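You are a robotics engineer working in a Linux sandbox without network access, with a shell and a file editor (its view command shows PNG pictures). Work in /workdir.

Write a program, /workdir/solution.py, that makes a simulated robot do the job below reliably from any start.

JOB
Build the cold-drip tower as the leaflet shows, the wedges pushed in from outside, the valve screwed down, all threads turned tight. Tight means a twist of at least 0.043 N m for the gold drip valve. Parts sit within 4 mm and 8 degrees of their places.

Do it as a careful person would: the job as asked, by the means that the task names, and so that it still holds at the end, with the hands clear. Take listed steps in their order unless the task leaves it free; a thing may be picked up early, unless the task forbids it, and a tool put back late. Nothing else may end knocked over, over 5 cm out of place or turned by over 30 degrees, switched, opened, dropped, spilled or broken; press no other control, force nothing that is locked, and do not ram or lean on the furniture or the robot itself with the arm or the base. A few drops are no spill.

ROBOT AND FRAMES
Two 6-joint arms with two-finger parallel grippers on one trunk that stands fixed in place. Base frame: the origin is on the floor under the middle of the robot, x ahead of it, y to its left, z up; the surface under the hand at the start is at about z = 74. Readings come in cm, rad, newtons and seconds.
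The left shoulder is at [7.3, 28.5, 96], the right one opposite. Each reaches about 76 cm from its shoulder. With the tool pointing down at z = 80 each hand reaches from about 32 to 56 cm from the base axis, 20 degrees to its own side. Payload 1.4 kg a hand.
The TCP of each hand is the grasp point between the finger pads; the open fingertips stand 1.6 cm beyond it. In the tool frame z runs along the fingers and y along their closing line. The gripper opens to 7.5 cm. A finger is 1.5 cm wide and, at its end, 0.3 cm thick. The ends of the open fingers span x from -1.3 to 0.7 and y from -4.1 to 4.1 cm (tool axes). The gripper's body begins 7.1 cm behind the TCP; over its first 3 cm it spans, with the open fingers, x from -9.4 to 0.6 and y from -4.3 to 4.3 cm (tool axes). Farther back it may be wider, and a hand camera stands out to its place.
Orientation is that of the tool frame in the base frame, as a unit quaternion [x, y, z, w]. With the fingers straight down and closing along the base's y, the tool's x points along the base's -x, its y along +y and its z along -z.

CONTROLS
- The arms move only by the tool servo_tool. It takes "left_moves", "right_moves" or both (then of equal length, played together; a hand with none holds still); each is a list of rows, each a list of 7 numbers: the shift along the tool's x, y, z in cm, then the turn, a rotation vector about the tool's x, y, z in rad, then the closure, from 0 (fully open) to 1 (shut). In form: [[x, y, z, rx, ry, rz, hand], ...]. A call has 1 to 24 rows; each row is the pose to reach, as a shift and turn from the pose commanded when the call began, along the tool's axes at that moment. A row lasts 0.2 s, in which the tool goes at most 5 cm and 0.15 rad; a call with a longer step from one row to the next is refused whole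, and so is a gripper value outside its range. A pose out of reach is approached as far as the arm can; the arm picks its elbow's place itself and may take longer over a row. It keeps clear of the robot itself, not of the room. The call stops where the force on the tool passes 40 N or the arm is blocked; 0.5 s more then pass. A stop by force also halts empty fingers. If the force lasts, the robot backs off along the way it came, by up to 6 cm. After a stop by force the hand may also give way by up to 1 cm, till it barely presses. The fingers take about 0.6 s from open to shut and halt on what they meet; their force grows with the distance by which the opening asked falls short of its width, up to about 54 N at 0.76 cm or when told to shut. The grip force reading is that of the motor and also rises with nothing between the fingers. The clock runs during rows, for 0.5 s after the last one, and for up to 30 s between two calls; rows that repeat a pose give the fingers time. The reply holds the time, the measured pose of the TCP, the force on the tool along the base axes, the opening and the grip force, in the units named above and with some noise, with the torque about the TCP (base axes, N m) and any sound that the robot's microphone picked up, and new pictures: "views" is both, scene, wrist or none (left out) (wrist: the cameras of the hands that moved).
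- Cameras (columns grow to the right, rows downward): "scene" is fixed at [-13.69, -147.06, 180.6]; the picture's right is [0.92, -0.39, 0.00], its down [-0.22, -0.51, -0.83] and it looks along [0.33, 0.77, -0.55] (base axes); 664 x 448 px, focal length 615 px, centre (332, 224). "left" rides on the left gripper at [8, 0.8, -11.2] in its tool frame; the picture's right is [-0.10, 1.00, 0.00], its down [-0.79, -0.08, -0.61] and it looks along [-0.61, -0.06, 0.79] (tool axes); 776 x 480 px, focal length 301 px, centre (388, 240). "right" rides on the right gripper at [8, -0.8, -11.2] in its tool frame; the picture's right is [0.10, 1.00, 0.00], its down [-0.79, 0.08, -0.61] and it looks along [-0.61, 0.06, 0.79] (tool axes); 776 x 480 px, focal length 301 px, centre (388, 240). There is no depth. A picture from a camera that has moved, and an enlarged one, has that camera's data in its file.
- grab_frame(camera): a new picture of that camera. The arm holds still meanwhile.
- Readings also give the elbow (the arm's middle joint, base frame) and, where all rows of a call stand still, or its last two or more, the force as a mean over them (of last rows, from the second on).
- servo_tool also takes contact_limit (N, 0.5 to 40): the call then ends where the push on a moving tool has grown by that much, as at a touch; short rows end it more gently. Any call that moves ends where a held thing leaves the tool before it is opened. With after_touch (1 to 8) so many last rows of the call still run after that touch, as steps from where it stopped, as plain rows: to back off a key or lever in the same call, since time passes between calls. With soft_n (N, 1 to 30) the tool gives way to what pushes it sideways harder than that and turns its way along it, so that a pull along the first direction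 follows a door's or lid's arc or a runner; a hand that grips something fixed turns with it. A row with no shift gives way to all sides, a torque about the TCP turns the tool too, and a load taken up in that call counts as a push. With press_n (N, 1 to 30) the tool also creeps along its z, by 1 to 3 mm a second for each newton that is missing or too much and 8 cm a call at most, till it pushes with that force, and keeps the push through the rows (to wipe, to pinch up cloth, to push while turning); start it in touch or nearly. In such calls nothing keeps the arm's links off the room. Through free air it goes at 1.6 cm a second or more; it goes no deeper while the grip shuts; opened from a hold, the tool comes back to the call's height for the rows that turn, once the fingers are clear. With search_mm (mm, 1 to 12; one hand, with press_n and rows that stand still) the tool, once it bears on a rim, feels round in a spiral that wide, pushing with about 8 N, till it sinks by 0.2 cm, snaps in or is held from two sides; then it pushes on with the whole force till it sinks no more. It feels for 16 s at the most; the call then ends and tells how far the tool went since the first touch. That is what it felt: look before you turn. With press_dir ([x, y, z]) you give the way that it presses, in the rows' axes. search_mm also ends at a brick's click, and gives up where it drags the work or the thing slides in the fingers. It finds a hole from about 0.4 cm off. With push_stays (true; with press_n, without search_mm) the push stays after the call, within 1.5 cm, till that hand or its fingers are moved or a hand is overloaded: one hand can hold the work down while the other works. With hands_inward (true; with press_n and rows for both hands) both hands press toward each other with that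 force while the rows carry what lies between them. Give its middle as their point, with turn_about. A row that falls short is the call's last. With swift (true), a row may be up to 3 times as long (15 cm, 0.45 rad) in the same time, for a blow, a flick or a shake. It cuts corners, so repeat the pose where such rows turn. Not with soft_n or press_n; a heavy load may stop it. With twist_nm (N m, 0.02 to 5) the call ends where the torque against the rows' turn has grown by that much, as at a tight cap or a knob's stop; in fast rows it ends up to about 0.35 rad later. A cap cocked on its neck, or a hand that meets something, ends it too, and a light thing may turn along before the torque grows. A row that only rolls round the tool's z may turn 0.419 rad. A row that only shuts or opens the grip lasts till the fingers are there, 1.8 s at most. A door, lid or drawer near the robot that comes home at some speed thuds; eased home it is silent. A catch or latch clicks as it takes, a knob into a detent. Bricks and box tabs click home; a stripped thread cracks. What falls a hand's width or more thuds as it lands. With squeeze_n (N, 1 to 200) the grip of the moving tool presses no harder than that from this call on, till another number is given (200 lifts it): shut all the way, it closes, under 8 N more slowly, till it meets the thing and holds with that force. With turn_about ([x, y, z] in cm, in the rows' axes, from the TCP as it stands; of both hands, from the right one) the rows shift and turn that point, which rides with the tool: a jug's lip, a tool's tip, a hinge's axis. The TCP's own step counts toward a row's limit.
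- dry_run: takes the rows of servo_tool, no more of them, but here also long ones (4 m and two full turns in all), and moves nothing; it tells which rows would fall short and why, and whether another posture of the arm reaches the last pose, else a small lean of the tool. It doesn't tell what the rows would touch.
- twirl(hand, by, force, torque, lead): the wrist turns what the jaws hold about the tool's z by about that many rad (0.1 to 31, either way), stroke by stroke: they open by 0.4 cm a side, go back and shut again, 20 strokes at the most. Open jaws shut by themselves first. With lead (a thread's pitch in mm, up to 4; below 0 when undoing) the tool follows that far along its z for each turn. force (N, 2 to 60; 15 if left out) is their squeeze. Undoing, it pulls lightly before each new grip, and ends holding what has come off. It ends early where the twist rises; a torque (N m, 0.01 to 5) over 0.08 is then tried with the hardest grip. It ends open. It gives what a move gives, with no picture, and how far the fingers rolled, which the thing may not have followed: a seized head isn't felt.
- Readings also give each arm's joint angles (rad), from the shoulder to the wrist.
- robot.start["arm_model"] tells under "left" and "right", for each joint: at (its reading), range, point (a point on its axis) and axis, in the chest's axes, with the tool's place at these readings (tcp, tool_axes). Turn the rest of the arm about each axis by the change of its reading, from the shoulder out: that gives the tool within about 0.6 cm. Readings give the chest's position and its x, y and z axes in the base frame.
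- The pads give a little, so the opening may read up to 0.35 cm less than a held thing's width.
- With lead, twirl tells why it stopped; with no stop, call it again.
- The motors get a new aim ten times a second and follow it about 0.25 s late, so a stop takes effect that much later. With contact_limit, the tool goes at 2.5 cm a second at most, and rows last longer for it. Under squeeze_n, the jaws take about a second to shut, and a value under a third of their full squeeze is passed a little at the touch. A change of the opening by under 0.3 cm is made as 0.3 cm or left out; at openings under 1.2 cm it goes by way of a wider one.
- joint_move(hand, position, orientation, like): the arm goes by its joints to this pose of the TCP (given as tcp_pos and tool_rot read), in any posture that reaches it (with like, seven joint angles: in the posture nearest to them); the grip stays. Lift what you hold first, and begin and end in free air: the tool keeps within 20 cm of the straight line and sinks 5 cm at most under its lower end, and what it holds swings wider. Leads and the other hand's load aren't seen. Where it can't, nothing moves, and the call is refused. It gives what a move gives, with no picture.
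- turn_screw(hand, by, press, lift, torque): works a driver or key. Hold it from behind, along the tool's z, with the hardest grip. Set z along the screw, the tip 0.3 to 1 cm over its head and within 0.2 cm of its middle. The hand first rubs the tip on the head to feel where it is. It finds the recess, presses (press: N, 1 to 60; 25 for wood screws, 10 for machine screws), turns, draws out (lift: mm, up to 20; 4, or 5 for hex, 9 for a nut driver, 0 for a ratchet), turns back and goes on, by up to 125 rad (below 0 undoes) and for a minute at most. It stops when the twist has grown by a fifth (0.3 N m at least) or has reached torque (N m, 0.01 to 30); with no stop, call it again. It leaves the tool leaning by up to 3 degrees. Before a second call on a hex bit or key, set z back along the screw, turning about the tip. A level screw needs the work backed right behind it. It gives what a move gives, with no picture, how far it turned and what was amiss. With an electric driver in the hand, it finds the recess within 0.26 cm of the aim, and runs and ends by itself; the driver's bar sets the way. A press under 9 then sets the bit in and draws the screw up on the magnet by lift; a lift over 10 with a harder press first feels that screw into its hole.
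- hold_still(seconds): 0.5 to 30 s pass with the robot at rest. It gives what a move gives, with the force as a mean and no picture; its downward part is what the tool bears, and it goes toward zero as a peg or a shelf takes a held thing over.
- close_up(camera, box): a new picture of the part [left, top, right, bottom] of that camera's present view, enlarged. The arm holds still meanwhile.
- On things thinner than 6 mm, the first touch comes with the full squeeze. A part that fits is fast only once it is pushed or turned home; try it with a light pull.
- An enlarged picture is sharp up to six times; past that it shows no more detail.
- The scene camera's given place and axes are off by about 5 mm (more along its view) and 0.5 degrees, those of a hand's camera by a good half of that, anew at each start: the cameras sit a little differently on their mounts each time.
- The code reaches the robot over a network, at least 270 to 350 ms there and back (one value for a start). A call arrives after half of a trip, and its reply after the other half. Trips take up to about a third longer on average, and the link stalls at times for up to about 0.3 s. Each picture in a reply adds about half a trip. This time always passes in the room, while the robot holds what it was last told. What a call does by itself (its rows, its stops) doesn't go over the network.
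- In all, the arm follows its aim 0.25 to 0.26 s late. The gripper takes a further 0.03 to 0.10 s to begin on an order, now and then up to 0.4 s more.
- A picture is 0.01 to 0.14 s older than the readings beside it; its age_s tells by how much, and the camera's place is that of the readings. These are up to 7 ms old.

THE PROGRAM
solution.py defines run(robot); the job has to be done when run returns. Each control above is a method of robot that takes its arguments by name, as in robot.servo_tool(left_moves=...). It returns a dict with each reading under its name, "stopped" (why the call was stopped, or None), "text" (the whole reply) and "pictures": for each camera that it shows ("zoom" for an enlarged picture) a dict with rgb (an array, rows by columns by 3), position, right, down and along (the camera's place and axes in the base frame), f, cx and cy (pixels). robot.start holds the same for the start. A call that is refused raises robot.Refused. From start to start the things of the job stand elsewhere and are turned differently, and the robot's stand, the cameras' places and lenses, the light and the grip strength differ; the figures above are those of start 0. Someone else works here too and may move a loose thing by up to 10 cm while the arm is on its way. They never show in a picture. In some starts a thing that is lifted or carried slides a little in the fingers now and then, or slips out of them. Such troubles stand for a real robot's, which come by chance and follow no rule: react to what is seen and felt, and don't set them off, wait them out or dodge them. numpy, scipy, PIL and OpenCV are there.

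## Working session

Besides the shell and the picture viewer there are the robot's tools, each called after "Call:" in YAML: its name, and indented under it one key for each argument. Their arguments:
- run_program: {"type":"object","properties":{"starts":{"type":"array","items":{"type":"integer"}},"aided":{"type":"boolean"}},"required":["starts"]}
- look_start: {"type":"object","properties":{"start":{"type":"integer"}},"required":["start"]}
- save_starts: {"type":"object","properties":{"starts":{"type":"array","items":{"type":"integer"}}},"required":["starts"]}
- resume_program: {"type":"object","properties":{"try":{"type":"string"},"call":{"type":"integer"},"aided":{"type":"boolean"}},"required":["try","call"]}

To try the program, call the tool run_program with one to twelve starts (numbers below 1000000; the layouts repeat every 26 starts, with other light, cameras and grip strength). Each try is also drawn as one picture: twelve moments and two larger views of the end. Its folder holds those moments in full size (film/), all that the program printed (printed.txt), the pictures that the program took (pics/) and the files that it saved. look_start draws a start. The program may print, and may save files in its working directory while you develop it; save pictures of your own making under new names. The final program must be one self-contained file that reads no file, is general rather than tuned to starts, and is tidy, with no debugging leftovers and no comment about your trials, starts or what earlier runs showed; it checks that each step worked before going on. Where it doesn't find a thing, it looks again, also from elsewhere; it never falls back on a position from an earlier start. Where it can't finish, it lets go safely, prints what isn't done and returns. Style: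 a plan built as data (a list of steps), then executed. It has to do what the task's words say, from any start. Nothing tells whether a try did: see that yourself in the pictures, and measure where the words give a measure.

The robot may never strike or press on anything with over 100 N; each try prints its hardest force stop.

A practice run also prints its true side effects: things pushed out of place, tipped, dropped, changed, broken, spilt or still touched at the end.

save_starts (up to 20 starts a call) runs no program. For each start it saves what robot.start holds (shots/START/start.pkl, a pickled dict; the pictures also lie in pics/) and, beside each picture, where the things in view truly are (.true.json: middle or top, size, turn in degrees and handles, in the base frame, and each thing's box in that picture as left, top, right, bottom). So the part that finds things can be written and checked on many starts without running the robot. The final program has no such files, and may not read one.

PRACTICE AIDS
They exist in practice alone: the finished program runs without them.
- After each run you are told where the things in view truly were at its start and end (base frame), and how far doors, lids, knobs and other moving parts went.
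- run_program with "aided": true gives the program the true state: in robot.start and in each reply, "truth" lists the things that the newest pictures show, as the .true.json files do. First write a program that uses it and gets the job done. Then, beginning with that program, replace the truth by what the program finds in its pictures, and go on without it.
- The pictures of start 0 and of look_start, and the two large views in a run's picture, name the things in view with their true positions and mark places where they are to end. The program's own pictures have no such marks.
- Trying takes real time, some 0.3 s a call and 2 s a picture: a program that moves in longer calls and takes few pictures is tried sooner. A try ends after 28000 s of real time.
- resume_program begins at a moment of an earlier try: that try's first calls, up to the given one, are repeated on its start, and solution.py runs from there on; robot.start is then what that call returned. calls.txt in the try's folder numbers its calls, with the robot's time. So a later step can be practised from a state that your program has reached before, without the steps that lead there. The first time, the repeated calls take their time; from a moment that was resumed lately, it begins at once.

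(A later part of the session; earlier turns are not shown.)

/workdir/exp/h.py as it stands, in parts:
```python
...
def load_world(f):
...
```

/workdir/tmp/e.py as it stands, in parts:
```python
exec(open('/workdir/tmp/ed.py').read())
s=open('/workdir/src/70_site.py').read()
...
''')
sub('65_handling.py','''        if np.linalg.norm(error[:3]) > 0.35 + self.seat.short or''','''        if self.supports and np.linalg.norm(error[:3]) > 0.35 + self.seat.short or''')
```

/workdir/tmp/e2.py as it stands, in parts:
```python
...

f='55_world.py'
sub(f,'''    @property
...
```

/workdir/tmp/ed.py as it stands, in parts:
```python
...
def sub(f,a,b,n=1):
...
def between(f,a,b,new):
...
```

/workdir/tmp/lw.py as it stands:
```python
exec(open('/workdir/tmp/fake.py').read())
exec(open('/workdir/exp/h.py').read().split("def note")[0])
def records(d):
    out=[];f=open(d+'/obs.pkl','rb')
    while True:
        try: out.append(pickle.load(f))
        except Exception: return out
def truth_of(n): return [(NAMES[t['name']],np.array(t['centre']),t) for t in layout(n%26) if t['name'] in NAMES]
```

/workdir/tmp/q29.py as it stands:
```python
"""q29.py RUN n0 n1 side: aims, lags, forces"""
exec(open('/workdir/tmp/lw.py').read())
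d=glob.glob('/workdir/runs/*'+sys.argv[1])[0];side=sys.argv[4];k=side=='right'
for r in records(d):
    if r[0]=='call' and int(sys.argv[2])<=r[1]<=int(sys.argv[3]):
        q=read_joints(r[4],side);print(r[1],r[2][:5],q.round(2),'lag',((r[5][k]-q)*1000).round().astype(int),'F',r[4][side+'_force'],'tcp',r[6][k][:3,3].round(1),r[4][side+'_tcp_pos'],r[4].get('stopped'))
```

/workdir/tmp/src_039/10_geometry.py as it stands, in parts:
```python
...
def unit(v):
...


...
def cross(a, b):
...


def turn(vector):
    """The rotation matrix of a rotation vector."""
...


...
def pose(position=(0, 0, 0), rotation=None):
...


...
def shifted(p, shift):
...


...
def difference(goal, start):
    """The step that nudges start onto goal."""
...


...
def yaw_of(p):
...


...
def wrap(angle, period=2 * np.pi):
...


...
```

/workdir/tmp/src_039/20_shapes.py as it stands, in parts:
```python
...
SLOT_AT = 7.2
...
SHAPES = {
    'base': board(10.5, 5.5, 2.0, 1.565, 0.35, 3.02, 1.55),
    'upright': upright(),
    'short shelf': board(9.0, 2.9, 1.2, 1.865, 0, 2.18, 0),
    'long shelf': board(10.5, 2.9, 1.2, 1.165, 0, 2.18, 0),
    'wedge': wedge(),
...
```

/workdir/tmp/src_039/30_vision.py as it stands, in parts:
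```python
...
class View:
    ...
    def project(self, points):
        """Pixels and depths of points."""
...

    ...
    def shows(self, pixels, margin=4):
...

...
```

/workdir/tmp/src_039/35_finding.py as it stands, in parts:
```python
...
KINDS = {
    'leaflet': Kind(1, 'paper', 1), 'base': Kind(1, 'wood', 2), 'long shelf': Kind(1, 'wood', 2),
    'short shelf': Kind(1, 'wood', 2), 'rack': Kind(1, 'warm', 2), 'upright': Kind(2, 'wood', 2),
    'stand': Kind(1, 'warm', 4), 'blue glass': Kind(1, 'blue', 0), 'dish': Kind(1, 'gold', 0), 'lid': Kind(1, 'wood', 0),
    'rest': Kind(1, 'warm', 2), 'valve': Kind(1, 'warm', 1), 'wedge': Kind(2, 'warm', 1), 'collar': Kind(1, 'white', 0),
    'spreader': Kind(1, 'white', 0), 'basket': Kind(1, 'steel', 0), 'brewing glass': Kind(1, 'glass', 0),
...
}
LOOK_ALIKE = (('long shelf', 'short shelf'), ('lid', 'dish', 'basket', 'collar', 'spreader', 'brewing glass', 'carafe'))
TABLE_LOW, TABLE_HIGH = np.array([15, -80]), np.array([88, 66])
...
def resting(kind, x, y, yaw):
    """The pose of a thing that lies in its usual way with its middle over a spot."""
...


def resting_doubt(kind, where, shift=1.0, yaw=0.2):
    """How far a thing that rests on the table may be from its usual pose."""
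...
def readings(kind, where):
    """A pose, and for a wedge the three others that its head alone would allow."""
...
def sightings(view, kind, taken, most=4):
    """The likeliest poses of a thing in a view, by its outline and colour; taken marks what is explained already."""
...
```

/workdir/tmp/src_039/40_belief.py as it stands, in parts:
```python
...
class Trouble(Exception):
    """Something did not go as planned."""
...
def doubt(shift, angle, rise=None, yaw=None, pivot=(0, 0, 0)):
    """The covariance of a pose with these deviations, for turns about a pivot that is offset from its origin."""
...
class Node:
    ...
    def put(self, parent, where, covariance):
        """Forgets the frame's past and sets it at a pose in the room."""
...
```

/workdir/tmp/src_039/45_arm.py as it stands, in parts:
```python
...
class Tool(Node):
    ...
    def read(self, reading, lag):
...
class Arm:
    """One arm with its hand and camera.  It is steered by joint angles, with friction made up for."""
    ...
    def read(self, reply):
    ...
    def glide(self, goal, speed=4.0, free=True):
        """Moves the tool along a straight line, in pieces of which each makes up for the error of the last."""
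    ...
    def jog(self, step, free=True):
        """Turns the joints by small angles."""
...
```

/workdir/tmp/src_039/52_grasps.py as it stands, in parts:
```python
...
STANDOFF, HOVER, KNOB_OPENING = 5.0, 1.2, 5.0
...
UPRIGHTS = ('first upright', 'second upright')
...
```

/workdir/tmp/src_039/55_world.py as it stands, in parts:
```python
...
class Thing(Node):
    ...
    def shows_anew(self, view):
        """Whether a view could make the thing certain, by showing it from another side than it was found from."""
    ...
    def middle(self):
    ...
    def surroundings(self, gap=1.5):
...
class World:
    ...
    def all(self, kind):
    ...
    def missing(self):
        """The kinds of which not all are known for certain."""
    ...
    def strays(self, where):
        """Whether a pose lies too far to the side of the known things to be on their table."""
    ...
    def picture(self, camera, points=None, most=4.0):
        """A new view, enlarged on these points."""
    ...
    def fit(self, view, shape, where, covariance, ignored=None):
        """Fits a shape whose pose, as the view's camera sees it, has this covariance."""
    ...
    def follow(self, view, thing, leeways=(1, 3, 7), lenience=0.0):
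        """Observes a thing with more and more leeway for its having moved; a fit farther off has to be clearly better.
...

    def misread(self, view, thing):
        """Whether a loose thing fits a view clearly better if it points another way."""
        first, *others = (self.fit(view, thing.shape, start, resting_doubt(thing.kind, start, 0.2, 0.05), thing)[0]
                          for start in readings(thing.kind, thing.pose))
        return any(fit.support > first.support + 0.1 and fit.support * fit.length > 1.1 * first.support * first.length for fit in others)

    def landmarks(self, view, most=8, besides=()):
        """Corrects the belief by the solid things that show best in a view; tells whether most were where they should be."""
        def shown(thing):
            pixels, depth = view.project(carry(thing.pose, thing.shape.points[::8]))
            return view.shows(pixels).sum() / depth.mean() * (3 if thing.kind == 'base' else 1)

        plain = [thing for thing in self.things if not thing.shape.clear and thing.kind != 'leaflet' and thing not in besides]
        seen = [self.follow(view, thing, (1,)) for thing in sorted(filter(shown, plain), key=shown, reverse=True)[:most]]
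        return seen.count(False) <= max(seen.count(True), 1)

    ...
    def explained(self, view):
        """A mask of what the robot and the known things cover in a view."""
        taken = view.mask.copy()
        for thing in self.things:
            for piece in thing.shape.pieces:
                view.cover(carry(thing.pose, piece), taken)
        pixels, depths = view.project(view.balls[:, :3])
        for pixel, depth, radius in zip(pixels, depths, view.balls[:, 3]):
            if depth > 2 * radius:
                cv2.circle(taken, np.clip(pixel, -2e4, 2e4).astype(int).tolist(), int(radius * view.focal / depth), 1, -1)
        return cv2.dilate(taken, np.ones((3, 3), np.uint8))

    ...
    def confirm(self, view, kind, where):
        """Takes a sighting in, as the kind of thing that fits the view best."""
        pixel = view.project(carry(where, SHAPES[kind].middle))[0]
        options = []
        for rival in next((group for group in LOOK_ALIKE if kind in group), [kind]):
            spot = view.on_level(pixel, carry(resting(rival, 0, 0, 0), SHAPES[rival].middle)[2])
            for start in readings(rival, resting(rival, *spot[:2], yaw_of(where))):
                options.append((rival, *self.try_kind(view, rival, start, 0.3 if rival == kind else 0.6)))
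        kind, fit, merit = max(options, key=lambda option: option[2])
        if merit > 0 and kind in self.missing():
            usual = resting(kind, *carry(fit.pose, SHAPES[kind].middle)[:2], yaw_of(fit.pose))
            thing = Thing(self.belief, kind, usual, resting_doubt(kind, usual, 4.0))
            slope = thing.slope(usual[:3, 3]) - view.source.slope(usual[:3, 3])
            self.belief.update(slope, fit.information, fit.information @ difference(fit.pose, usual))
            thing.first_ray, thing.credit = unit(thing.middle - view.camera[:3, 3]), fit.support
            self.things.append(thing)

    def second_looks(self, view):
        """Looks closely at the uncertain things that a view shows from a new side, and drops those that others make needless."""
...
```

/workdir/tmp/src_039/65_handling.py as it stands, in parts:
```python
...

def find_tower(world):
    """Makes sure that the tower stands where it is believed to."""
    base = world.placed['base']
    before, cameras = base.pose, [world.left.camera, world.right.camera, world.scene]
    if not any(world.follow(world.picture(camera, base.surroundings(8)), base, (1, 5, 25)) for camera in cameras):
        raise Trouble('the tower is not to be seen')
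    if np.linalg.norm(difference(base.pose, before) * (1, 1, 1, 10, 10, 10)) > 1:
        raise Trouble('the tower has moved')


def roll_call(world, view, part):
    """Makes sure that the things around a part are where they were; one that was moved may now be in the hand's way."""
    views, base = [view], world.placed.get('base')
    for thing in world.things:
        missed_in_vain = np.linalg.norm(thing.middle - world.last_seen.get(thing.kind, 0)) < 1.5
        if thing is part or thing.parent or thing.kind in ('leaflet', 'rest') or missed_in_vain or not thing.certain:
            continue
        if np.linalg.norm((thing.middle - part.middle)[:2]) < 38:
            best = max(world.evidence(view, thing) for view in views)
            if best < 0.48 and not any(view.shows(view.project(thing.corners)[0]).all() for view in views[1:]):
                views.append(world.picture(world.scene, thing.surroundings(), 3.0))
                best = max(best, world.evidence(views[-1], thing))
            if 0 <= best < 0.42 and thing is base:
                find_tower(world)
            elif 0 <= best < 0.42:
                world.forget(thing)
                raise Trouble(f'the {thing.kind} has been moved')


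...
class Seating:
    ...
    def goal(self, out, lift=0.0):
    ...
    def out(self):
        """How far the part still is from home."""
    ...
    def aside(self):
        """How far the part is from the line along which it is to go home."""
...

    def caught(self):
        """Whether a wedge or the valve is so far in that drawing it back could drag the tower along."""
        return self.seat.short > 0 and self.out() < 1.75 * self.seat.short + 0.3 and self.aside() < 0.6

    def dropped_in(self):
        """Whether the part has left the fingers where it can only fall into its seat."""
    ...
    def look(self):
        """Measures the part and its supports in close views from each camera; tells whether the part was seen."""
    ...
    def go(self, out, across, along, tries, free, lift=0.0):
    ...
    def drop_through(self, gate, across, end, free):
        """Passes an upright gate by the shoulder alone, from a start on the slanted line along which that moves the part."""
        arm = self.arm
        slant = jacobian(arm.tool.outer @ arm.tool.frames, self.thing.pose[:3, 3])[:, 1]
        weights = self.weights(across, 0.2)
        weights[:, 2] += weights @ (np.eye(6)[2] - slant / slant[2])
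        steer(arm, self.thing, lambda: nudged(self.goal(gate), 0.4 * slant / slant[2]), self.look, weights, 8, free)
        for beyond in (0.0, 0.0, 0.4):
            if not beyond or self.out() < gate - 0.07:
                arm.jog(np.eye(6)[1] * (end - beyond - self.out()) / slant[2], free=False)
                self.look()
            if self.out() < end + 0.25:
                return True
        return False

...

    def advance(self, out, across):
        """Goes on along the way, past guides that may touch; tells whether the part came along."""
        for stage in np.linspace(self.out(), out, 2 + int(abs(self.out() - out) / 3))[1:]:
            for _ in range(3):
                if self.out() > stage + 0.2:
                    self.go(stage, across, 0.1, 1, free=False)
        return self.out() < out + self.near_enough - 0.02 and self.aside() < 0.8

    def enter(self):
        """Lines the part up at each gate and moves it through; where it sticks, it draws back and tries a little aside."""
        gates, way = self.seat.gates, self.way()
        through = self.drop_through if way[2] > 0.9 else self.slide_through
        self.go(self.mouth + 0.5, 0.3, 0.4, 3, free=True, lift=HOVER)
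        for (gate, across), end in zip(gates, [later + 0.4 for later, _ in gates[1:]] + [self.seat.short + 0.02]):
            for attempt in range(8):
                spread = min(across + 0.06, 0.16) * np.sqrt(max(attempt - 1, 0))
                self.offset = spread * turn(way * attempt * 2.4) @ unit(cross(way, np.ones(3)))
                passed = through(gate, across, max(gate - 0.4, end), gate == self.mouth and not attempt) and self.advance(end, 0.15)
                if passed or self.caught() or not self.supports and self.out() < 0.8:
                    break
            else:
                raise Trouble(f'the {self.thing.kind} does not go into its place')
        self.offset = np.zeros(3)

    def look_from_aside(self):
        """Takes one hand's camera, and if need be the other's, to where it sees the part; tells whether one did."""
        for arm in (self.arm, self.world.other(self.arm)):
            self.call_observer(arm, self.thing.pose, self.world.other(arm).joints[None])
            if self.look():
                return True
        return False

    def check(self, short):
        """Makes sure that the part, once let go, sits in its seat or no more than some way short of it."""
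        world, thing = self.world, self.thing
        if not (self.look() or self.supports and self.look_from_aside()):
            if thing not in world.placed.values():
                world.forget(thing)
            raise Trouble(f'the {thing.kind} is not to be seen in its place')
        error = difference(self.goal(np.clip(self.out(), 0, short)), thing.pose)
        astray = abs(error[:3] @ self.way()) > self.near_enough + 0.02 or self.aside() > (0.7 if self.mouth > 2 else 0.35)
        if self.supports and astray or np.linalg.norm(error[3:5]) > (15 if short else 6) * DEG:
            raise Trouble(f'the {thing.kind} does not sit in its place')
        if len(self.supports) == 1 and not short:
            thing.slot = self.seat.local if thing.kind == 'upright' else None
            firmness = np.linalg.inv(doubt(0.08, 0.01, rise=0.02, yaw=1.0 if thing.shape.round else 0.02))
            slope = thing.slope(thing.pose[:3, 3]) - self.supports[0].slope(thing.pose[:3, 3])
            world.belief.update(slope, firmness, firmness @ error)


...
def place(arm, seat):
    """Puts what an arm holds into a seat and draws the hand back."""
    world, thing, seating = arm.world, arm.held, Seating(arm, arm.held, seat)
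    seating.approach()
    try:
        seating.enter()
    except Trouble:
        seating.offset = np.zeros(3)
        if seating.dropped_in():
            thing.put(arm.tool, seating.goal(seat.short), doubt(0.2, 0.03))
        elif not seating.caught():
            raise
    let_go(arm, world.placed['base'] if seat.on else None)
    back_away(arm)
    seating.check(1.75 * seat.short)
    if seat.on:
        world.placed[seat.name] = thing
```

View /workdir/tmp/v.png

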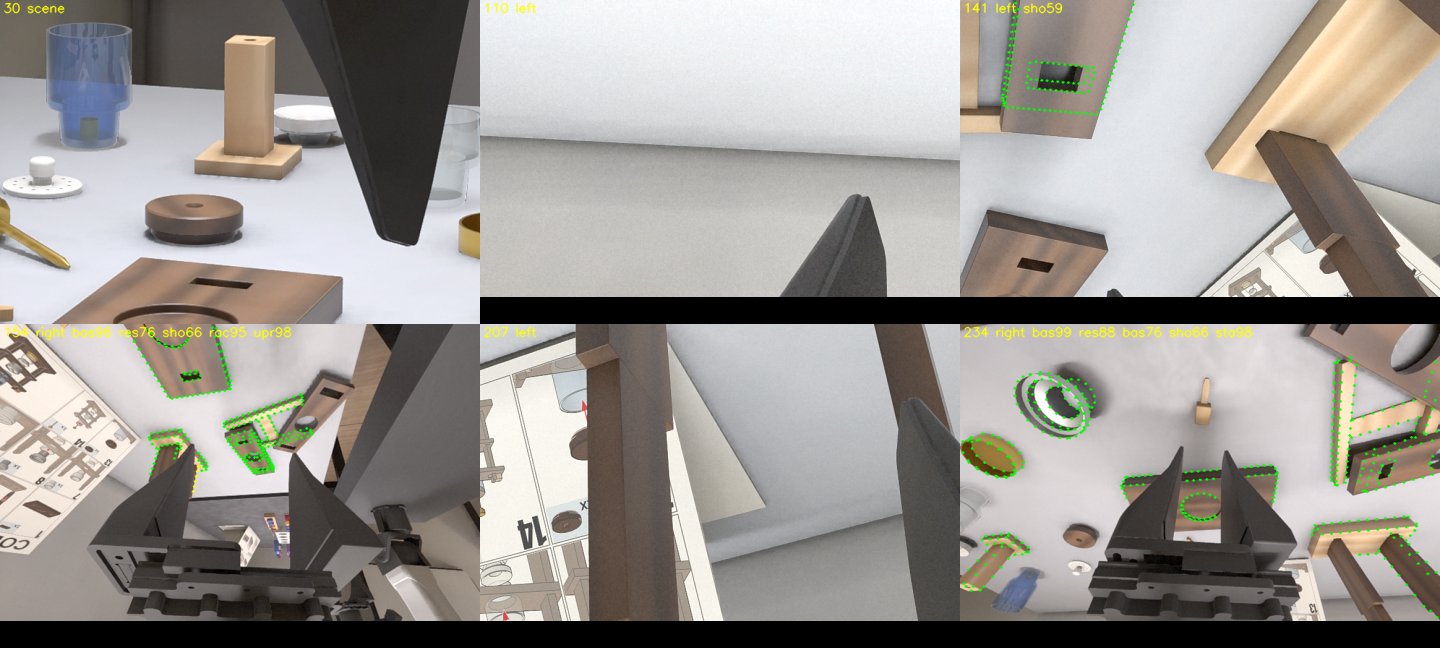

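```bash
cd /workdir && cat > tmp/e1.py <<'E'
exec(open('/workdir/tmp/ed.py').read())
sub('35_finding.py','''LOOK_ALIKE = (('long shelf', 'short shelf'), (''','''SHELVES = ('long shelf', 'short shelf')
LOOK_ALIKE = (SHELVES, (''')
between('55_world.py','    def misread(self, view, thing):','    def landmarks(','''    def misread(self, view, thing):
        """Whether a view is fitted clearly better by a wedge that points another way, or by the other shelf."""
        kinds = [thing.kind] + [kind for kind in SHELVES if thing.kind in SHELVES and kind != thing.kind]
        first, *others = (self.fit(view, SHAPES[kind], start, resting_doubt(kind, start, 0.2, 0.05) / len(kinds) ** 4, thing)[0]
                          for kind in kinds for start in readings(kind, thing.pose))
        return any(fit.support > first.support + 0.1 and fit.support * fit.length > 1.1 * first.support * first.length for fit in others)

''')
sub('55_world.py','''        if merit > 0 and kind in self.missing():
            usual''','''        for thing in self.all(kind):
            if merit > 0 and KINDS[kind].count == 1 and fit.support > thing.credit + 0.1 and not thing.parent:
                self.things.remove(thing)
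        if merit > 0 and kind in self.missing():
            usual''')
sub('55_world.py','''            self.things.append(thing)

    def second_looks''','''            self.things += [thing] * (not self.misread(view, thing))

    def second_looks''')
sub('55_world.py','''        for thing in self.things:
            if thing.shows_anew(view) and view.shows(view.project(thing.corners)[0]).mean() > 0.45:
                self.follow(self.picture(view.source, thing.surroundings(), 6.0), thing, (1, 2))
        self.things = [thing for thing in self.things if not self.strays(thing.pose)]
''','''        for thing in self.things:
            if thing.shows_anew(view) and view.shows(view.project(thing.corners)[0]).mean() > 0.45:
                self.follow(self.picture(view.source, thing.surroundings(), 6.0), thing, (1, 2))
        mistaken = [thing for thing in self.things if thing.kind in SHELVES and thing.credit < 0.85 and self.misread(view, thing)]
        self.things = [thing for thing in self.things if not self.strays(thing.pose) and thing not in mistaken]
''')
sub('65_handling.py','''    def caught(self):''','''    def hang(self):
        """How far the higher of a shelf's slots is above its middle."""
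        return SLOT_AT * abs(self.thing.pose[2, 0]) * (self.seat.on == UPRIGHTS)

    def caught(self):''')
sub('65_handling.py','''            if not beyond or self.out() < gate - 0.07:
                arm.jog(np.eye(6)[1] * (end - beyond - self.out()) / slant[2], free=False)
                self.look()
            if self.out() < end + 0.25:''','''            if not beyond or self.out() + self.hang() < gate - 0.07:
                arm.jog(np.eye(6)[1] * (end - beyond - self.out() - self.hang()) / slant[2], free=False)
                self.look()
            if self.out() + self.hang() < end + 0.25:''')
between('65_handling.py','    def advance(self, out, across):','    def look_from_aside(self):','''    def advance(self, out, across):
        """Goes on along the way, past guides that may touch; tells whether the part came along."""
        first = self.out() - (0.9 if self.out() - out > 2.2 and self.seat.on == UPRIGHTS else 0)
        for stage in np.linspace(first, out, 2 + int(abs(first - out) / 3)):
            for _ in range(3):
                if self.out() > stage + 0.2 and self.hang() < 0.25:
                    self.go(stage, across, 0.1, 1, free=False)
            if self.out() + self.hang() > stage + 0.7:
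                return False
        return self.out() < out + self.near_enough - 0.02 and self.aside() < 0.8

    def enter(self):
        """Lines the part up at each gate and moves it through; where it sticks, it draws back and tries a little aside."""
        gates, way, held_as = self.seat.gates, self.way(), self.thing.local
        through = self.drop_through if way[2] > 0.9 else self.slide_through
        self.go(self.mouth + 0.5, 0.3, 0.4, 3, free=True, lift=HOVER)
        for (gate, across), end in zip(gates, [later + 0.4 for later, _ in gates[1:]] + [self.seat.short + 0.02]):
            for attempt in range(8):
                spread = min(across + 0.06, 0.16) * np.sqrt(max(attempt - 1, 0))
                self.offset = spread * turn(way * attempt * 2.4) @ unit(cross(way, np.ones(3)))
                passed = through(gate, across, max(gate - 0.4, end), gate == self.mouth and not attempt) and self.advance(end, 0.15)
                if passed or self.caught() or not self.supports and self.out() < 0.8:
                    break
                if attempt == 7 or self.thing.kind in SHELVES and np.linalg.norm(difference(self.thing.local, held_as)[3:]) > 0.12:
                    raise Trouble(f'the {self.thing.kind} does not go into its place')

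    def withdraw(self):
        """Draws the part straight back out of its seat; tells whether it has come free."""
        def inside():
            return self.out() < self.mouth and self.aside() < 2

        with contextlib.suppress(Trouble):
            if inside():
                self.arm.glide(shifted(self.arm.pose, (self.mouth + 0.8 - self.out() + self.hang()) * self.way()), 3.0, free=False)
        return not inside()

''')
sub('65_handling.py','''        world, thing = self.world, self.thing
        if not (self.look() or self.supports and self.look_from_aside()):
''','''        world, thing, seen = self.world, self.thing, self.look()
        if not seen and self.out() > short + 1:
            thing.put(thing.parent, self.goal(0), doubt(0.2, 0.03))
        if not (seen or self.supports and self.look_from_aside()):
''')
sub('65_handling.py','''        seating.offset = np.zeros(3)
        if seating.dropped_in():
            thing.put(arm.tool, seating.goal(seat.short), doubt(0.2, 0.03))
        elif not seating.caught():
            raise
''','''        if seating.dropped_in():
            thing.put(arm.tool, seating.goal(seat.short), doubt(0.3, 0.03))
        elif not seating.caught() and seating.withdraw():
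            raise
    seating.offset = np.zeros(3)
''')
between('65_handling.py','def find_tower(world):','def roll_call(','''def track_base(world):
    """Finds the tower's base near its believed place, or else wherever a camera shows it; tells whether it did."""
    base, cameras = world.placed['base'], [world.left.camera, world.right.camera, world.scene]
    if any(world.follow(world.picture(camera, base.surroundings(8)), base, (1, 5, 25)) for camera in cameras):
        return True
    before = base.pose
    for view in map(world.picture, cameras[::-1]):
        for guess in sightings(view, 'base', view.mask):
            yaw = yaw_of(before) + wrap(yaw_of(guess) - yaw_of(before), np.pi)
            base.put(None, resting('base', *guess[:2, 3], yaw), resting_doubt('base', guess))
            if world.follow(view, base, (1,), lenience=-0.2):
                return True
    base.put(None, before, resting_doubt('base', before))
    return False


def find_tower(world):
    """Makes sure that the tower stands where it is believed to."""
    before = world.placed['base'].pose
    if not track_base(world):
        raise Trouble('the tower is not to be seen')
    if np.linalg.norm(difference(world.placed['base'].pose, before) * (1, 1, 1, 10, 10, 10)) > 1:
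        raise Trouble('the tower has moved')


''')
E
python3 tmp/e1.py; sed -n 1,16p src/10_geometry.py; sed -n '/^def sightings/,$p' src/35_finding.py;  awk '/STEP long shelf/{f=1} /STEP first wedge/{f=0} f' runs/039_start43/log.txt | grep -v searched | cut -c1-125 | head -24
```

```text
"""Builds the cold-drip tower of the leaflet with two soft arms.

Every part has an edge model that is fitted to the pictures of the hand cameras.  The fits calibrate
the arms, find the parts and steer each part into its seat.  Lengths are in cm and angles in rad.
"""
import itertools
from collections import namedtuple
from functools import cached_property

import cv2
import numpy as np
from scipy.linalg import block_diag
from scipy.spatial import cKDTree
from scipy.spatial.distance import cdist
from scipy.spatial.transform import Rotation

def sightings(view, kind, taken, most=4):
    """The likeliest poses of a thing in a view, by its outline and colour; taken marks what is explained already."""
    shape, (_, stuff, turns) = SHAPES[kind], KINDS[kind]
    lying = resting(kind, 0, 0, 0)
    width, length = np.sort(np.abs(lying[:2, :3]) @ (shape.high - shape.low))
    step = {'rest': 0.6, 'valve': 0.4}.get(kind, np.clip(width / 7, 0.35, 1.0) if turns else 0.4)
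    yaws = np.linspace(0, 2 * np.pi / turns, int(1.3 * length / step / turns), endpoint=False) if turns else [0.0]
    yaws = np.arange(-3, 4) * 0.05 if kind == 'leaflet' else yaws
    xs, ys = np.mgrid[TABLE_LOW[0]:TABLE_HIGH[0]:step, TABLE_LOW[1]:TABLE_HIGH[1]:step]
    spots = np.dstack([xs, ys, np.full(xs.shape, carry(lying, shape.middle)[2])])
    depth, window = view.project(spots)[1], (int(width / step) | 1,) * 2
    filled = cv2.blur(sampled(view, stuff, spots, taken, 0), window)
    around = cv2.blur(sampled(view, 'table', spots, taken, 0.4), np.multiply(window, 3))
    spots = spots[(filled > (0.12 if kind == 'rest' else 0.3)) & (around > (0.45 if width < 3 else 0.2))
                  & (depth > 8) & (depth < view.focal * width / 5)]
    cells, found = np.floor(unit(spots - view.camera[:3, 3])[:, :2] * 3.5), [np.zeros((0, 4))]
    for cell in np.unique(cells, axis=0):
        there = spots[(cells == cell).all(1)]
        starts, shifts = [resting(kind, *there.mean(0)[:2], yaw) for yaw in yaws], there - there.mean(0)
        scores = np.array([np.prod(likeness(view, kind, start, shifts, taken), 0) for start in starts])
        if len(yaws) < 8 and turns < 2:
            scale = 2 ** int(np.clip(np.log2(0.9 * step * view.focal / view.project(there.mean(0))[1]), 0, 3))
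            scores = np.sqrt(scores) * [1.4 * match(view, shape, start, shifts, scale) for start in starts]
        found.append(np.column_stack([scores.max(0), there[:, :2], np.take(yaws, scores.argmax(0))]))
    found, result = np.vstack(found), []
    while len(found) and len(result) < most and found[:, 0].max() > 0.25:
        best = found[found[:, 0].argmax()]
        result.append(resting(kind, *best[1:]))
        found = found[np.linalg.norm(found[:, 1:3] - best[1:3], axis=1) > max(width, length / 3) * 0.8]
    return result
 863 1348.2 STEP long shelf
 863 1348.2 PICK long shelf left cost 0.9 tilt 30 [45.19 30.9  74.6 ]
 872 1366.8   steer l tool z5.69 [ 3.2 -0.4  6.1] [ -3 -14  -3] x1.2 F [-5.3, 0.7, 1.4] w 7.28 1 l:res97 l:sho80 l:upr95 l:up
 874 1370.3   steer l tool z3.11 [ 3.9 -0.2  7.6] [  1 -23  -2] x3.0 F [-5.9, 0.4, 1.8] w 7.28  l:lon93
 876 1373.4   steer l tool z3.19 [ 1.6 -0.8  6.8] [  0 -14  -3] x2.7 F [3.1, 1.3, -2.2] w 7.28  l:lon95
 878 1376.6   steer l tool z3.18 [ 1.5 -0.5  6.9] [  1 -13   0] x2.8 F [0.3, 0.7, -3.9] w 7.28  l:lon95
 878 1376.6 TROUBLE the fingers do not get to the long shelf
 882 1387.9 PICK long shelf left cost 2.58 tilt 45 [45.19 30.91 74.6 ]
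 888 1397.3   steer l tool z4.85 [ 1.  -0.6  5.3] [-4  0 -4] x1.1 F [0.0, 2.0, 3.7] w 7.28 9 l:res98 l:sho92 l:upr93 l:rac98 
 890 1400.7   steer l tool z2.52 [4.9 0.6 8.8] [  0 -22  -6] x3.5 F [-5.7, -1.2, 2.3] w 7.28  l:lon96
 892 1403.8   steer l tool z2.60 [3.7 0.7 8. ] [  0 -18  -8] x3.2 F [-0.6, 1.6, -2.2] w 7.28  l:lon93
 894 1407.0   steer l tool z2.58 [3.6 0.4 8.2] [ -1 -17  -7] x3.3 F [-0.1, 0.1, -4.2] w 7.28  l:lon96
 894 1407.0 TROUBLE the fingers do not get to the long shelf
 898 1418.7 PICK long shelf left cost 4.15 tilt 20 [45.19 30.91 74.6 ]
 906 1431.6   steer l tool z5.93 [5.4 1.1 7.5] [  7 -27   5] x1.5 F [-0.3, 0.7, 3.3] w 7.28  l:res98 l:sho73 l:upr98 l:upr- l
 908 1434.9   steer l tool z3.28 [5.4 0.3 7.7] [  4 -22   5] x3.1 F [0.1, 1.9, 3.6] w 7.28  l:lon94
 910 1438.0   steer l tool z3.33 [3.5 0.1 7.2] [  4 -15  -3] x2.9 F [5.0, 1.6, -1.7] w 7.28  l:lon94
 912 1441.2   steer l tool z3.27 [2.3 1.6 7.8] [13 -7 -1] x3.1 F [4.5, 2.1, -1.9] w 7.28  l:lon94
 912 1441.2 TROUBLE the fingers do not get to the long shelf
 915 1449.9 PICK long shelf left cost 5.8 tilt 45 [45.19 30.91 74.6 ]
 922 1462.0   steer l tool z4.82 [ 2.2 -0.4  5.7] [ 1 -5 -3] x1.1 F [-1.2, 1.5, 3.1] w 7.28 9 l:res98 l:sho80 l:upr89 l:rac98
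 924 1465.5   steer l tool z2.62 [3.1 0.9 7.8] [  3 -20  -4] x3.1 F [-5.8, 0.2, 2.9] w 7.28  l:lon96
 926 1468.6   steer l tool z2.66 [2.8 0.6 7.4] [  2 -18  -4] x3.0 F [1.5, 0.5, -3.0] w 7.28  l:lon95
 928 1471.7   steer l tool z2.69 [2.7 1.6 7.1] [  7 -17   0] x2.8 F [-0.8, -0.7, -4.0] w 7.28  l:lon96
```

```bash
cd /workdir && sed -i 's/^import itertools$/import contextlib\nimport itertools/' src/10_geometry.py; python3 tmp/q29.py 039_start43 864 895 left | cut -c1-135; cat > tmp/q31.py <<'E'
exec(open('/workdir/tmp/lw.py').read())
for d in sorted(glob.glob('/workdir/runs/03[89]_start*')):
    F=sorted(glob.glob(d+'/w_*'));w=load_world(F[min(11,len(F)-1)]);print(d[-11:],*[((a.drag-Arm.DRAG)*1000).round().astype(int).tolist() for a in w.arms])
E
python3 tmp/q31.py
```

```text
864 servo [-0.11 -0.34  1.23 -1.47 -0.95  1.78] lag [ -7 -28 -12  37   0 -20] F [-2.5, 1.6, 1.7] tcp [25.6 11.9 94. ] [25.51, 11.76, 94
865 servo [ 0.14 -0.19  0.97 -1.27 -0.67  0.39] lag [  7 -27 -27  47  20 -28] F [-4.9, -3.7, -1.7] tcp [31.5 21.9 89.7] [31.63, 21.93, 
866 servo [ 0.39 -0.07  0.7  -1.04 -0.4  -1.  ] lag [  6 -14 -36  40  18 -25] F [-4.2, -4.2, -1.5] tcp [35.6 38.7 89.4] [35.74, 38.99, 
867 servo [ 0.23  0.36  0.5  -1.14 -0.47 -1.  ] lag [-10  -8 -31   8  -7 -26] F [-6.2, -1.7, 0.5] tcp [41.8 34.1 82.1] [41.98, 34.14, 8
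871 servo [ 0.19  0.44  0.5  -1.24 -0.46 -0.96] lag [ -9 -10 -11   1  18   1] F [-5.3, 0.7, 1.4] tcp [42.9 33.1 79.7] [43.14, 33.09, 79
873 servo [ 0.16  0.54  0.49 -1.32 -0.45 -0.93] lag [-11 -17 -11  -8  21   5] F [-5.9, 0.4, 1.8] tcp [43.8 32.1 77.1] [43.98, 31.99, 77
875 servo [ 0.16  0.53  0.49 -1.33 -0.45 -0.93] lag [ -7 -52  -7   8 -10   0] F [3.1, 1.3, -2.2] tcp [44.1 32.1 77.3] [44.25, 32.01, 77
877 servo [ 0.16  0.53  0.49 -1.33 -0.45 -0.93] lag [ -6 -53  -7  29 -10 -24] F [0.3, 0.7, -3.9] tcp [44.  32.1 77.2] [44.24, 31.98, 77
879 servo [ 0.22  0.44  0.5  -1.21 -0.47 -0.99] lag [  3 -52 -22  36  -4 -23] F [0.4, -1.8, -3.0] tcp [42.5 33.6 79.9] [42.68, 33.8, 80
880 servo [ 0.27  0.34  0.48 -1.06 -0.47 -1.04] lag [  3 -55 -26  34 -10 -20] F [0.2, -1.5, -3.8] tcp [41.  35.2 83.2] [41.2, 35.3, 83.
881 servo [ 0.27  0.34  0.48 -1.06 -0.47 -1.04] lag [  3 -55 -26  32 -10 -20] F [0.3, -2.2, -4.0] tcp [41.  35.1 83.1] [41.19, 35.3, 83
882 servo [ 0.27  0.34  0.48 -1.06 -0.47 -1.04] lag [  3 -55 -26  32 -10 -20] F [0.2, -1.7, -4.7] tcp [41.  35.1 83.1] [41.19, 35.3, 83
883 servo [ 0.27  0.34  0.48 -1.06 -0.47 -1.04] lag [  3 -28 -10  22  -2 -19] F [-1.1, -1.3, -0.2] tcp [41.  35.1 83.1] [41.15, 35.3, 8
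884 servo [ 0.41  0.37  0.67 -1.35 -0.74 -1.12] lag [  5 -18   6  11 -16 -28] F [2.2, -0.4, 3.7] tcp [40.5 35.6 80.5] [40.6, 35.92, 80.
887 servo [ 0.34  0.44  0.67 -1.49 -0.72 -1.04] lag [ -9 -13   2  18  16  -2] F [0.0, 2.0, 3.7] tcp [42.3 34.1 78.9] [42.39, 34.21, 79.
889 servo [ 0.28  0.52  0.66 -1.59 -0.7  -0.97] lag [ -9 -14 -21   7  16  -1] F [-5.7, -1.2, 2.3] tcp [43.2 32.5 76.6] [43.35, 32.54, 7
891 servo [ 0.28  0.52  0.66 -1.6  -0.7  -0.97] lag [ -5 -55  -9  10 -15  -6] F [-0.6, 1.6, -2.2] tcp [43.3 32.5 76.6] [43.48, 32.5, 76
893 servo [ 0.28  0.52  0.66 -1.6  -0.7  -0.97] lag [ -5 -56  -9  28 -14 -26] F [-0.1, 0.1, -4.2] tcp [43.3 32.5 76.6] [43.5, 32.53, 76
895 servo [ 0.37  0.44  0.68 -1.46 -0.73 -1.06] lag [  6 -58   7  51 -17 -31] F [6.0, 1.2, -3.7] tcp [41.3 34.6 78.5] [41.29, 34.85, 78
038_start26 [[-1, -8, 0, -8, 1, -1], [1, 4, 3, 0, 1, 0]] [[0, -4, -6, -4, -2, -2], [3, 8, 6, 1, 1, 1]]
038_start27 [[0, 0, -1, -6, 0, 2], [2, 1, 3, 0, -1, 0]] [[-2, -5, 5, -8, -7, 1], [1, 3, 3, -3, 3, 1]]
038_start28 [[0, -4, -2, -2, -5, -1], [1, 3, 6, 0, 0, 0]] [[1, -4, 1, -5, -4, -1], [0, 5, 4, 0, 0, 2]]
038_start30 [[0, -4, 3, -5, 2, -2], [2, 2, 2, 0, 0, 1]] [[-1, 0, -5, 2, -4, 0], [-1, 11, -2, -1, 4, 2]]
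038_start31 [[-3, 0, -1, -4, -6, -2], [1, 0, 5, -1, 3, 2]] [[-3, -7, 1, -3, -4, 0], [3, 4, 7, 0, 1, 1]]
038_start32 [[-3, -7, -2, -3, -5, 1], [1, 5, 6, 3, 4, 0]] [[-2, -11, 3, -5, -1, -1], [0, 4, 5, 2, 4, 5]]
038_start33 [[-2, 0, -1, -4, 2, 1], [2, 0, 0, 3, -1, 1]] [[-1, -7, -3, -3, -3, -3], [4, 5, -1, 0, -2, 0]]
038_start35 [[1, -7, -2, -4, 1, -4], [4, 5, 2, 1, 0, -2]] [[0, -2, -5, 1, -3, 0], [2, 5, -1, -1, 3, 2]]
038_start38 [[-2, -9, -4, -7, -2, 1], [4, 6, 3, 2, -3, -3]] [[4, -12, 5, 1, 8, 8], [12, -4, 3, -3, 12, 9]]
038_start39 [[-1, -3, 1, -3, -3, 1], [0, 3, -2, 0, -1, 4]] [[-5, -5, 3, -4, -4, -1], [2, 3, 5, -1, 2, 6]]
038_start41 [[-2, 0, 0, -9, 2, -1], [1, -1, 7, 0, 2, -2]] [[-2, -7, 0, -3, -2, -2], [-1, 2, 7, 1, 4, 3]]
/038_start9 [[-1, -7, 0, -6, -1, -5], [5, 4, 7, 0, 1, 0]] [[-1, -9, -2, 0, -3, 2], [1, 9, 6, 1, 0, 0]]
039_start29 [[0, -5, 1, -9, 0, -3], [1, 4, 5, -4, -1, 0]] [[-2, -5, 0, -9, -1, 2], [1, 0, 10, 0, 2, -3]]
039_start30 [[0, -7, -1, -4, -1, 1], [3, 3, 4, 1, 1, -1]] [[-2, -4, -2, -3, -4, -2], [3, 4, 0, 0, 4, 2]]
039_start35 [[-2, -10, 2, -7, 1, 1], [1, 4, 7, 0, 0, 2]] [[-2, 0, 0, -4, 0, 0], [0, 3, 4, 0, 2, 0]]
039_start36 [[-2, -2, -3, -2, -1, -4], [3, 2, 2, 0, 2, 2]] [[-3, -2, -5, -5, -2, 1], [2, 6, 3, 1, 4, 2]]
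039_start40 [[-4, -2, -2, -4, -5, 2], [0, 5, 5, 1, 4, 0]] [[-3, -3, -5, -5, 1, -2], [2, 7, 3, 4, 2, 7]]
039_start41 [[0, -1, -3, -4, 2, -1], [0, 0, 3, 3, 0, 0]] [[0, -6, 3, -4, -3, -2], [0, 2, 6, -2, 5, 4]]
039_start42 [[0, 0, -1, -1, 1, -1], [4, 3, -3, 0, 1, 0]] [[-1, -2, -7, -2, -3, -6], [5, 4, 1, 2, 1, 0]]
039_start43 [[-4, -12, 2, 12, 9, -12], [0, -12, 7, 12, 12, -8]] [[-1, -2, -4, -5, -2, 1], [-1, 6, 0, 4, 4, -1]]
039_start44 [[-2, -1, -1, -4, -2, 1], [0, 2, 2, -1, -1, -1]] [[-1, -1, -3, -3, 0, -3], [2, 8, 0, 2, 1, 1]]
039_start45 [[-4, 0, -2, -2, -3, -4], [2, 2, 1, 1, 6, 3]] [[-3, -7, -3, -8, -4, 0], [2, 5, 5, 2, 4, 1]]
```

```bash
cd /workdir && grep -E '!!' runs/039_start43/log.txt runs/039_start30/log.txt | cut -c1-120; cat > tmp/q32.py <<'E'
exec(open('/workdir/tmp/lw.py').read())
for d in ('039_start43','039_start30','038_start38','038_start31'):
    for f in sorted(glob.glob('/workdir/runs/'+d+'/w_*'))[5:12]:
        w=load_world(f);print(d[-2:],os.path.basename(f)[:18],*[((a.drag-Arm.DRAG).mean(0)*1000).round().astype(int).tolist() for a in w.arms])
E
python3 tmp/q32.py
```

```text
runs/039_start43/log.txt: 377  568.8 !! servo_tool stopped in row 7 (right hand): the held thing left the tool; the comm
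43 w_0355_second-upri [-1, 1, 0, -3, 2, 1] [1, 2, 1, 0, -2, 0]
43 w_0443_dish_679.7. [-1, 1, 0, -3, 2, 1] [0, 2, 2, -1, 0, 0]
43 w_0491_carafe_764. [-1, 1, 0, -3, 2, 1] [0, 3, 3, -2, 0, -1]
43 w_0542_collar_851. [-1, 1, 0, -3, 2, 1] [0, 2, -2, 1, -1, 0]
43 w_0719_short-shelf [-2, -12, 4, 12, 11, -10] [-1, 2, -3, 2, 0, 0]
43 w_0764_brewing-gla [-2, -12, 4, 12, 11, -10] [-1, 3, -3, 1, 1, 1]
43 w_0816_basket_1272 [-2, -12, 4, 12, 11, -10] [-1, 2, -2, 0, 1, 0]
30 w_0295_second-upri [1, -2, 2, -1, 0, 0] [0, 2, 1, 0, -1, -1]
30 w_0352_dish_601.2. [1, -2, 2, -1, 0, 0] [-1, 2, 0, 0, -1, -1]
30 w_0409_carafe_703. [1, -2, 2, -1, 0, 0] [1, 3, 1, -1, -3, -2]
30 w_0466_collar_794. [1, -2, 2, -1, 0, 0] [1, 2, 0, 0, 0, -2]
30 w_0609_short-shelf [1, -2, 2, -1, 0, 0] [2, 1, -2, -3, 1, -2]
30 w_0659_brewing-gla [1, -2, 2, -1, 0, 0] [1, 1, -2, 0, 0, -1]
30 w_0732_basket_1198 [1, -2, 2, -1, 0, 0] [0, 0, -1, -1, 0, 0]
38 w_0312_second-upri [-2, 2, -1, 0, -1, -1] [-1, 2, 1, 1, 1, 1]
38 w_0365_dish_596.1. [-2, 2, -1, 0, -1, -1] [0, 3, 1, 3, 0, 1]
38 w_0449_carafe_725. [0, -1, -1, -1, -1, 0] [0, 3, 1, 3, 0, 1]
38 w_0548_collar_868. [0, -2, -2, 0, -1, -1] [0, 3, 1, 3, 0, 1]
38 w_0868_short-shelf [1, -1, -1, -2, -2, -1] [8, -11, 6, -4, 7, 11]
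38 w_0925_brewing-gla [1, -1, -1, -2, -2, -1] [8, -11, 10, -3, 9, 11]
38 w_0992_basket_1497 [1, -1, -1, -2, -2, -1] [8, -8, 4, -1, 10, 9]
31 w_0296_second-upri [-1, 0, 2, -3, -1, 0] [-1, 2, 1, -3, 0, 1]
31 w_0379_dish_563.7. [-1, 0, 2, -3, -1, 0] [0, 4, 0, 1, 1, 0]
31 w_0464_carafe_689. [-1, 0, 2, -3, -1, 0] [0, 3, 2, -1, 1, -1]
31 w_0521_collar_775. [-1, 0, 2, -3, -1, 0] [0, -1, 3, 0, 0, -1]
31 w_0617_short-shelf [-1, 0, 2, -3, -1, 0] [1, -2, 4, -2, 0, -1]
31 w_0665_brewing-gla [-1, 0, 2, -3, -1, 0] [1, -3, 4, -1, -2, 0]
31 w_0720_basket_1060 [-1, 0, 2, -3, -1, 0] [0, -2, 4, -2, -1, 0]
```

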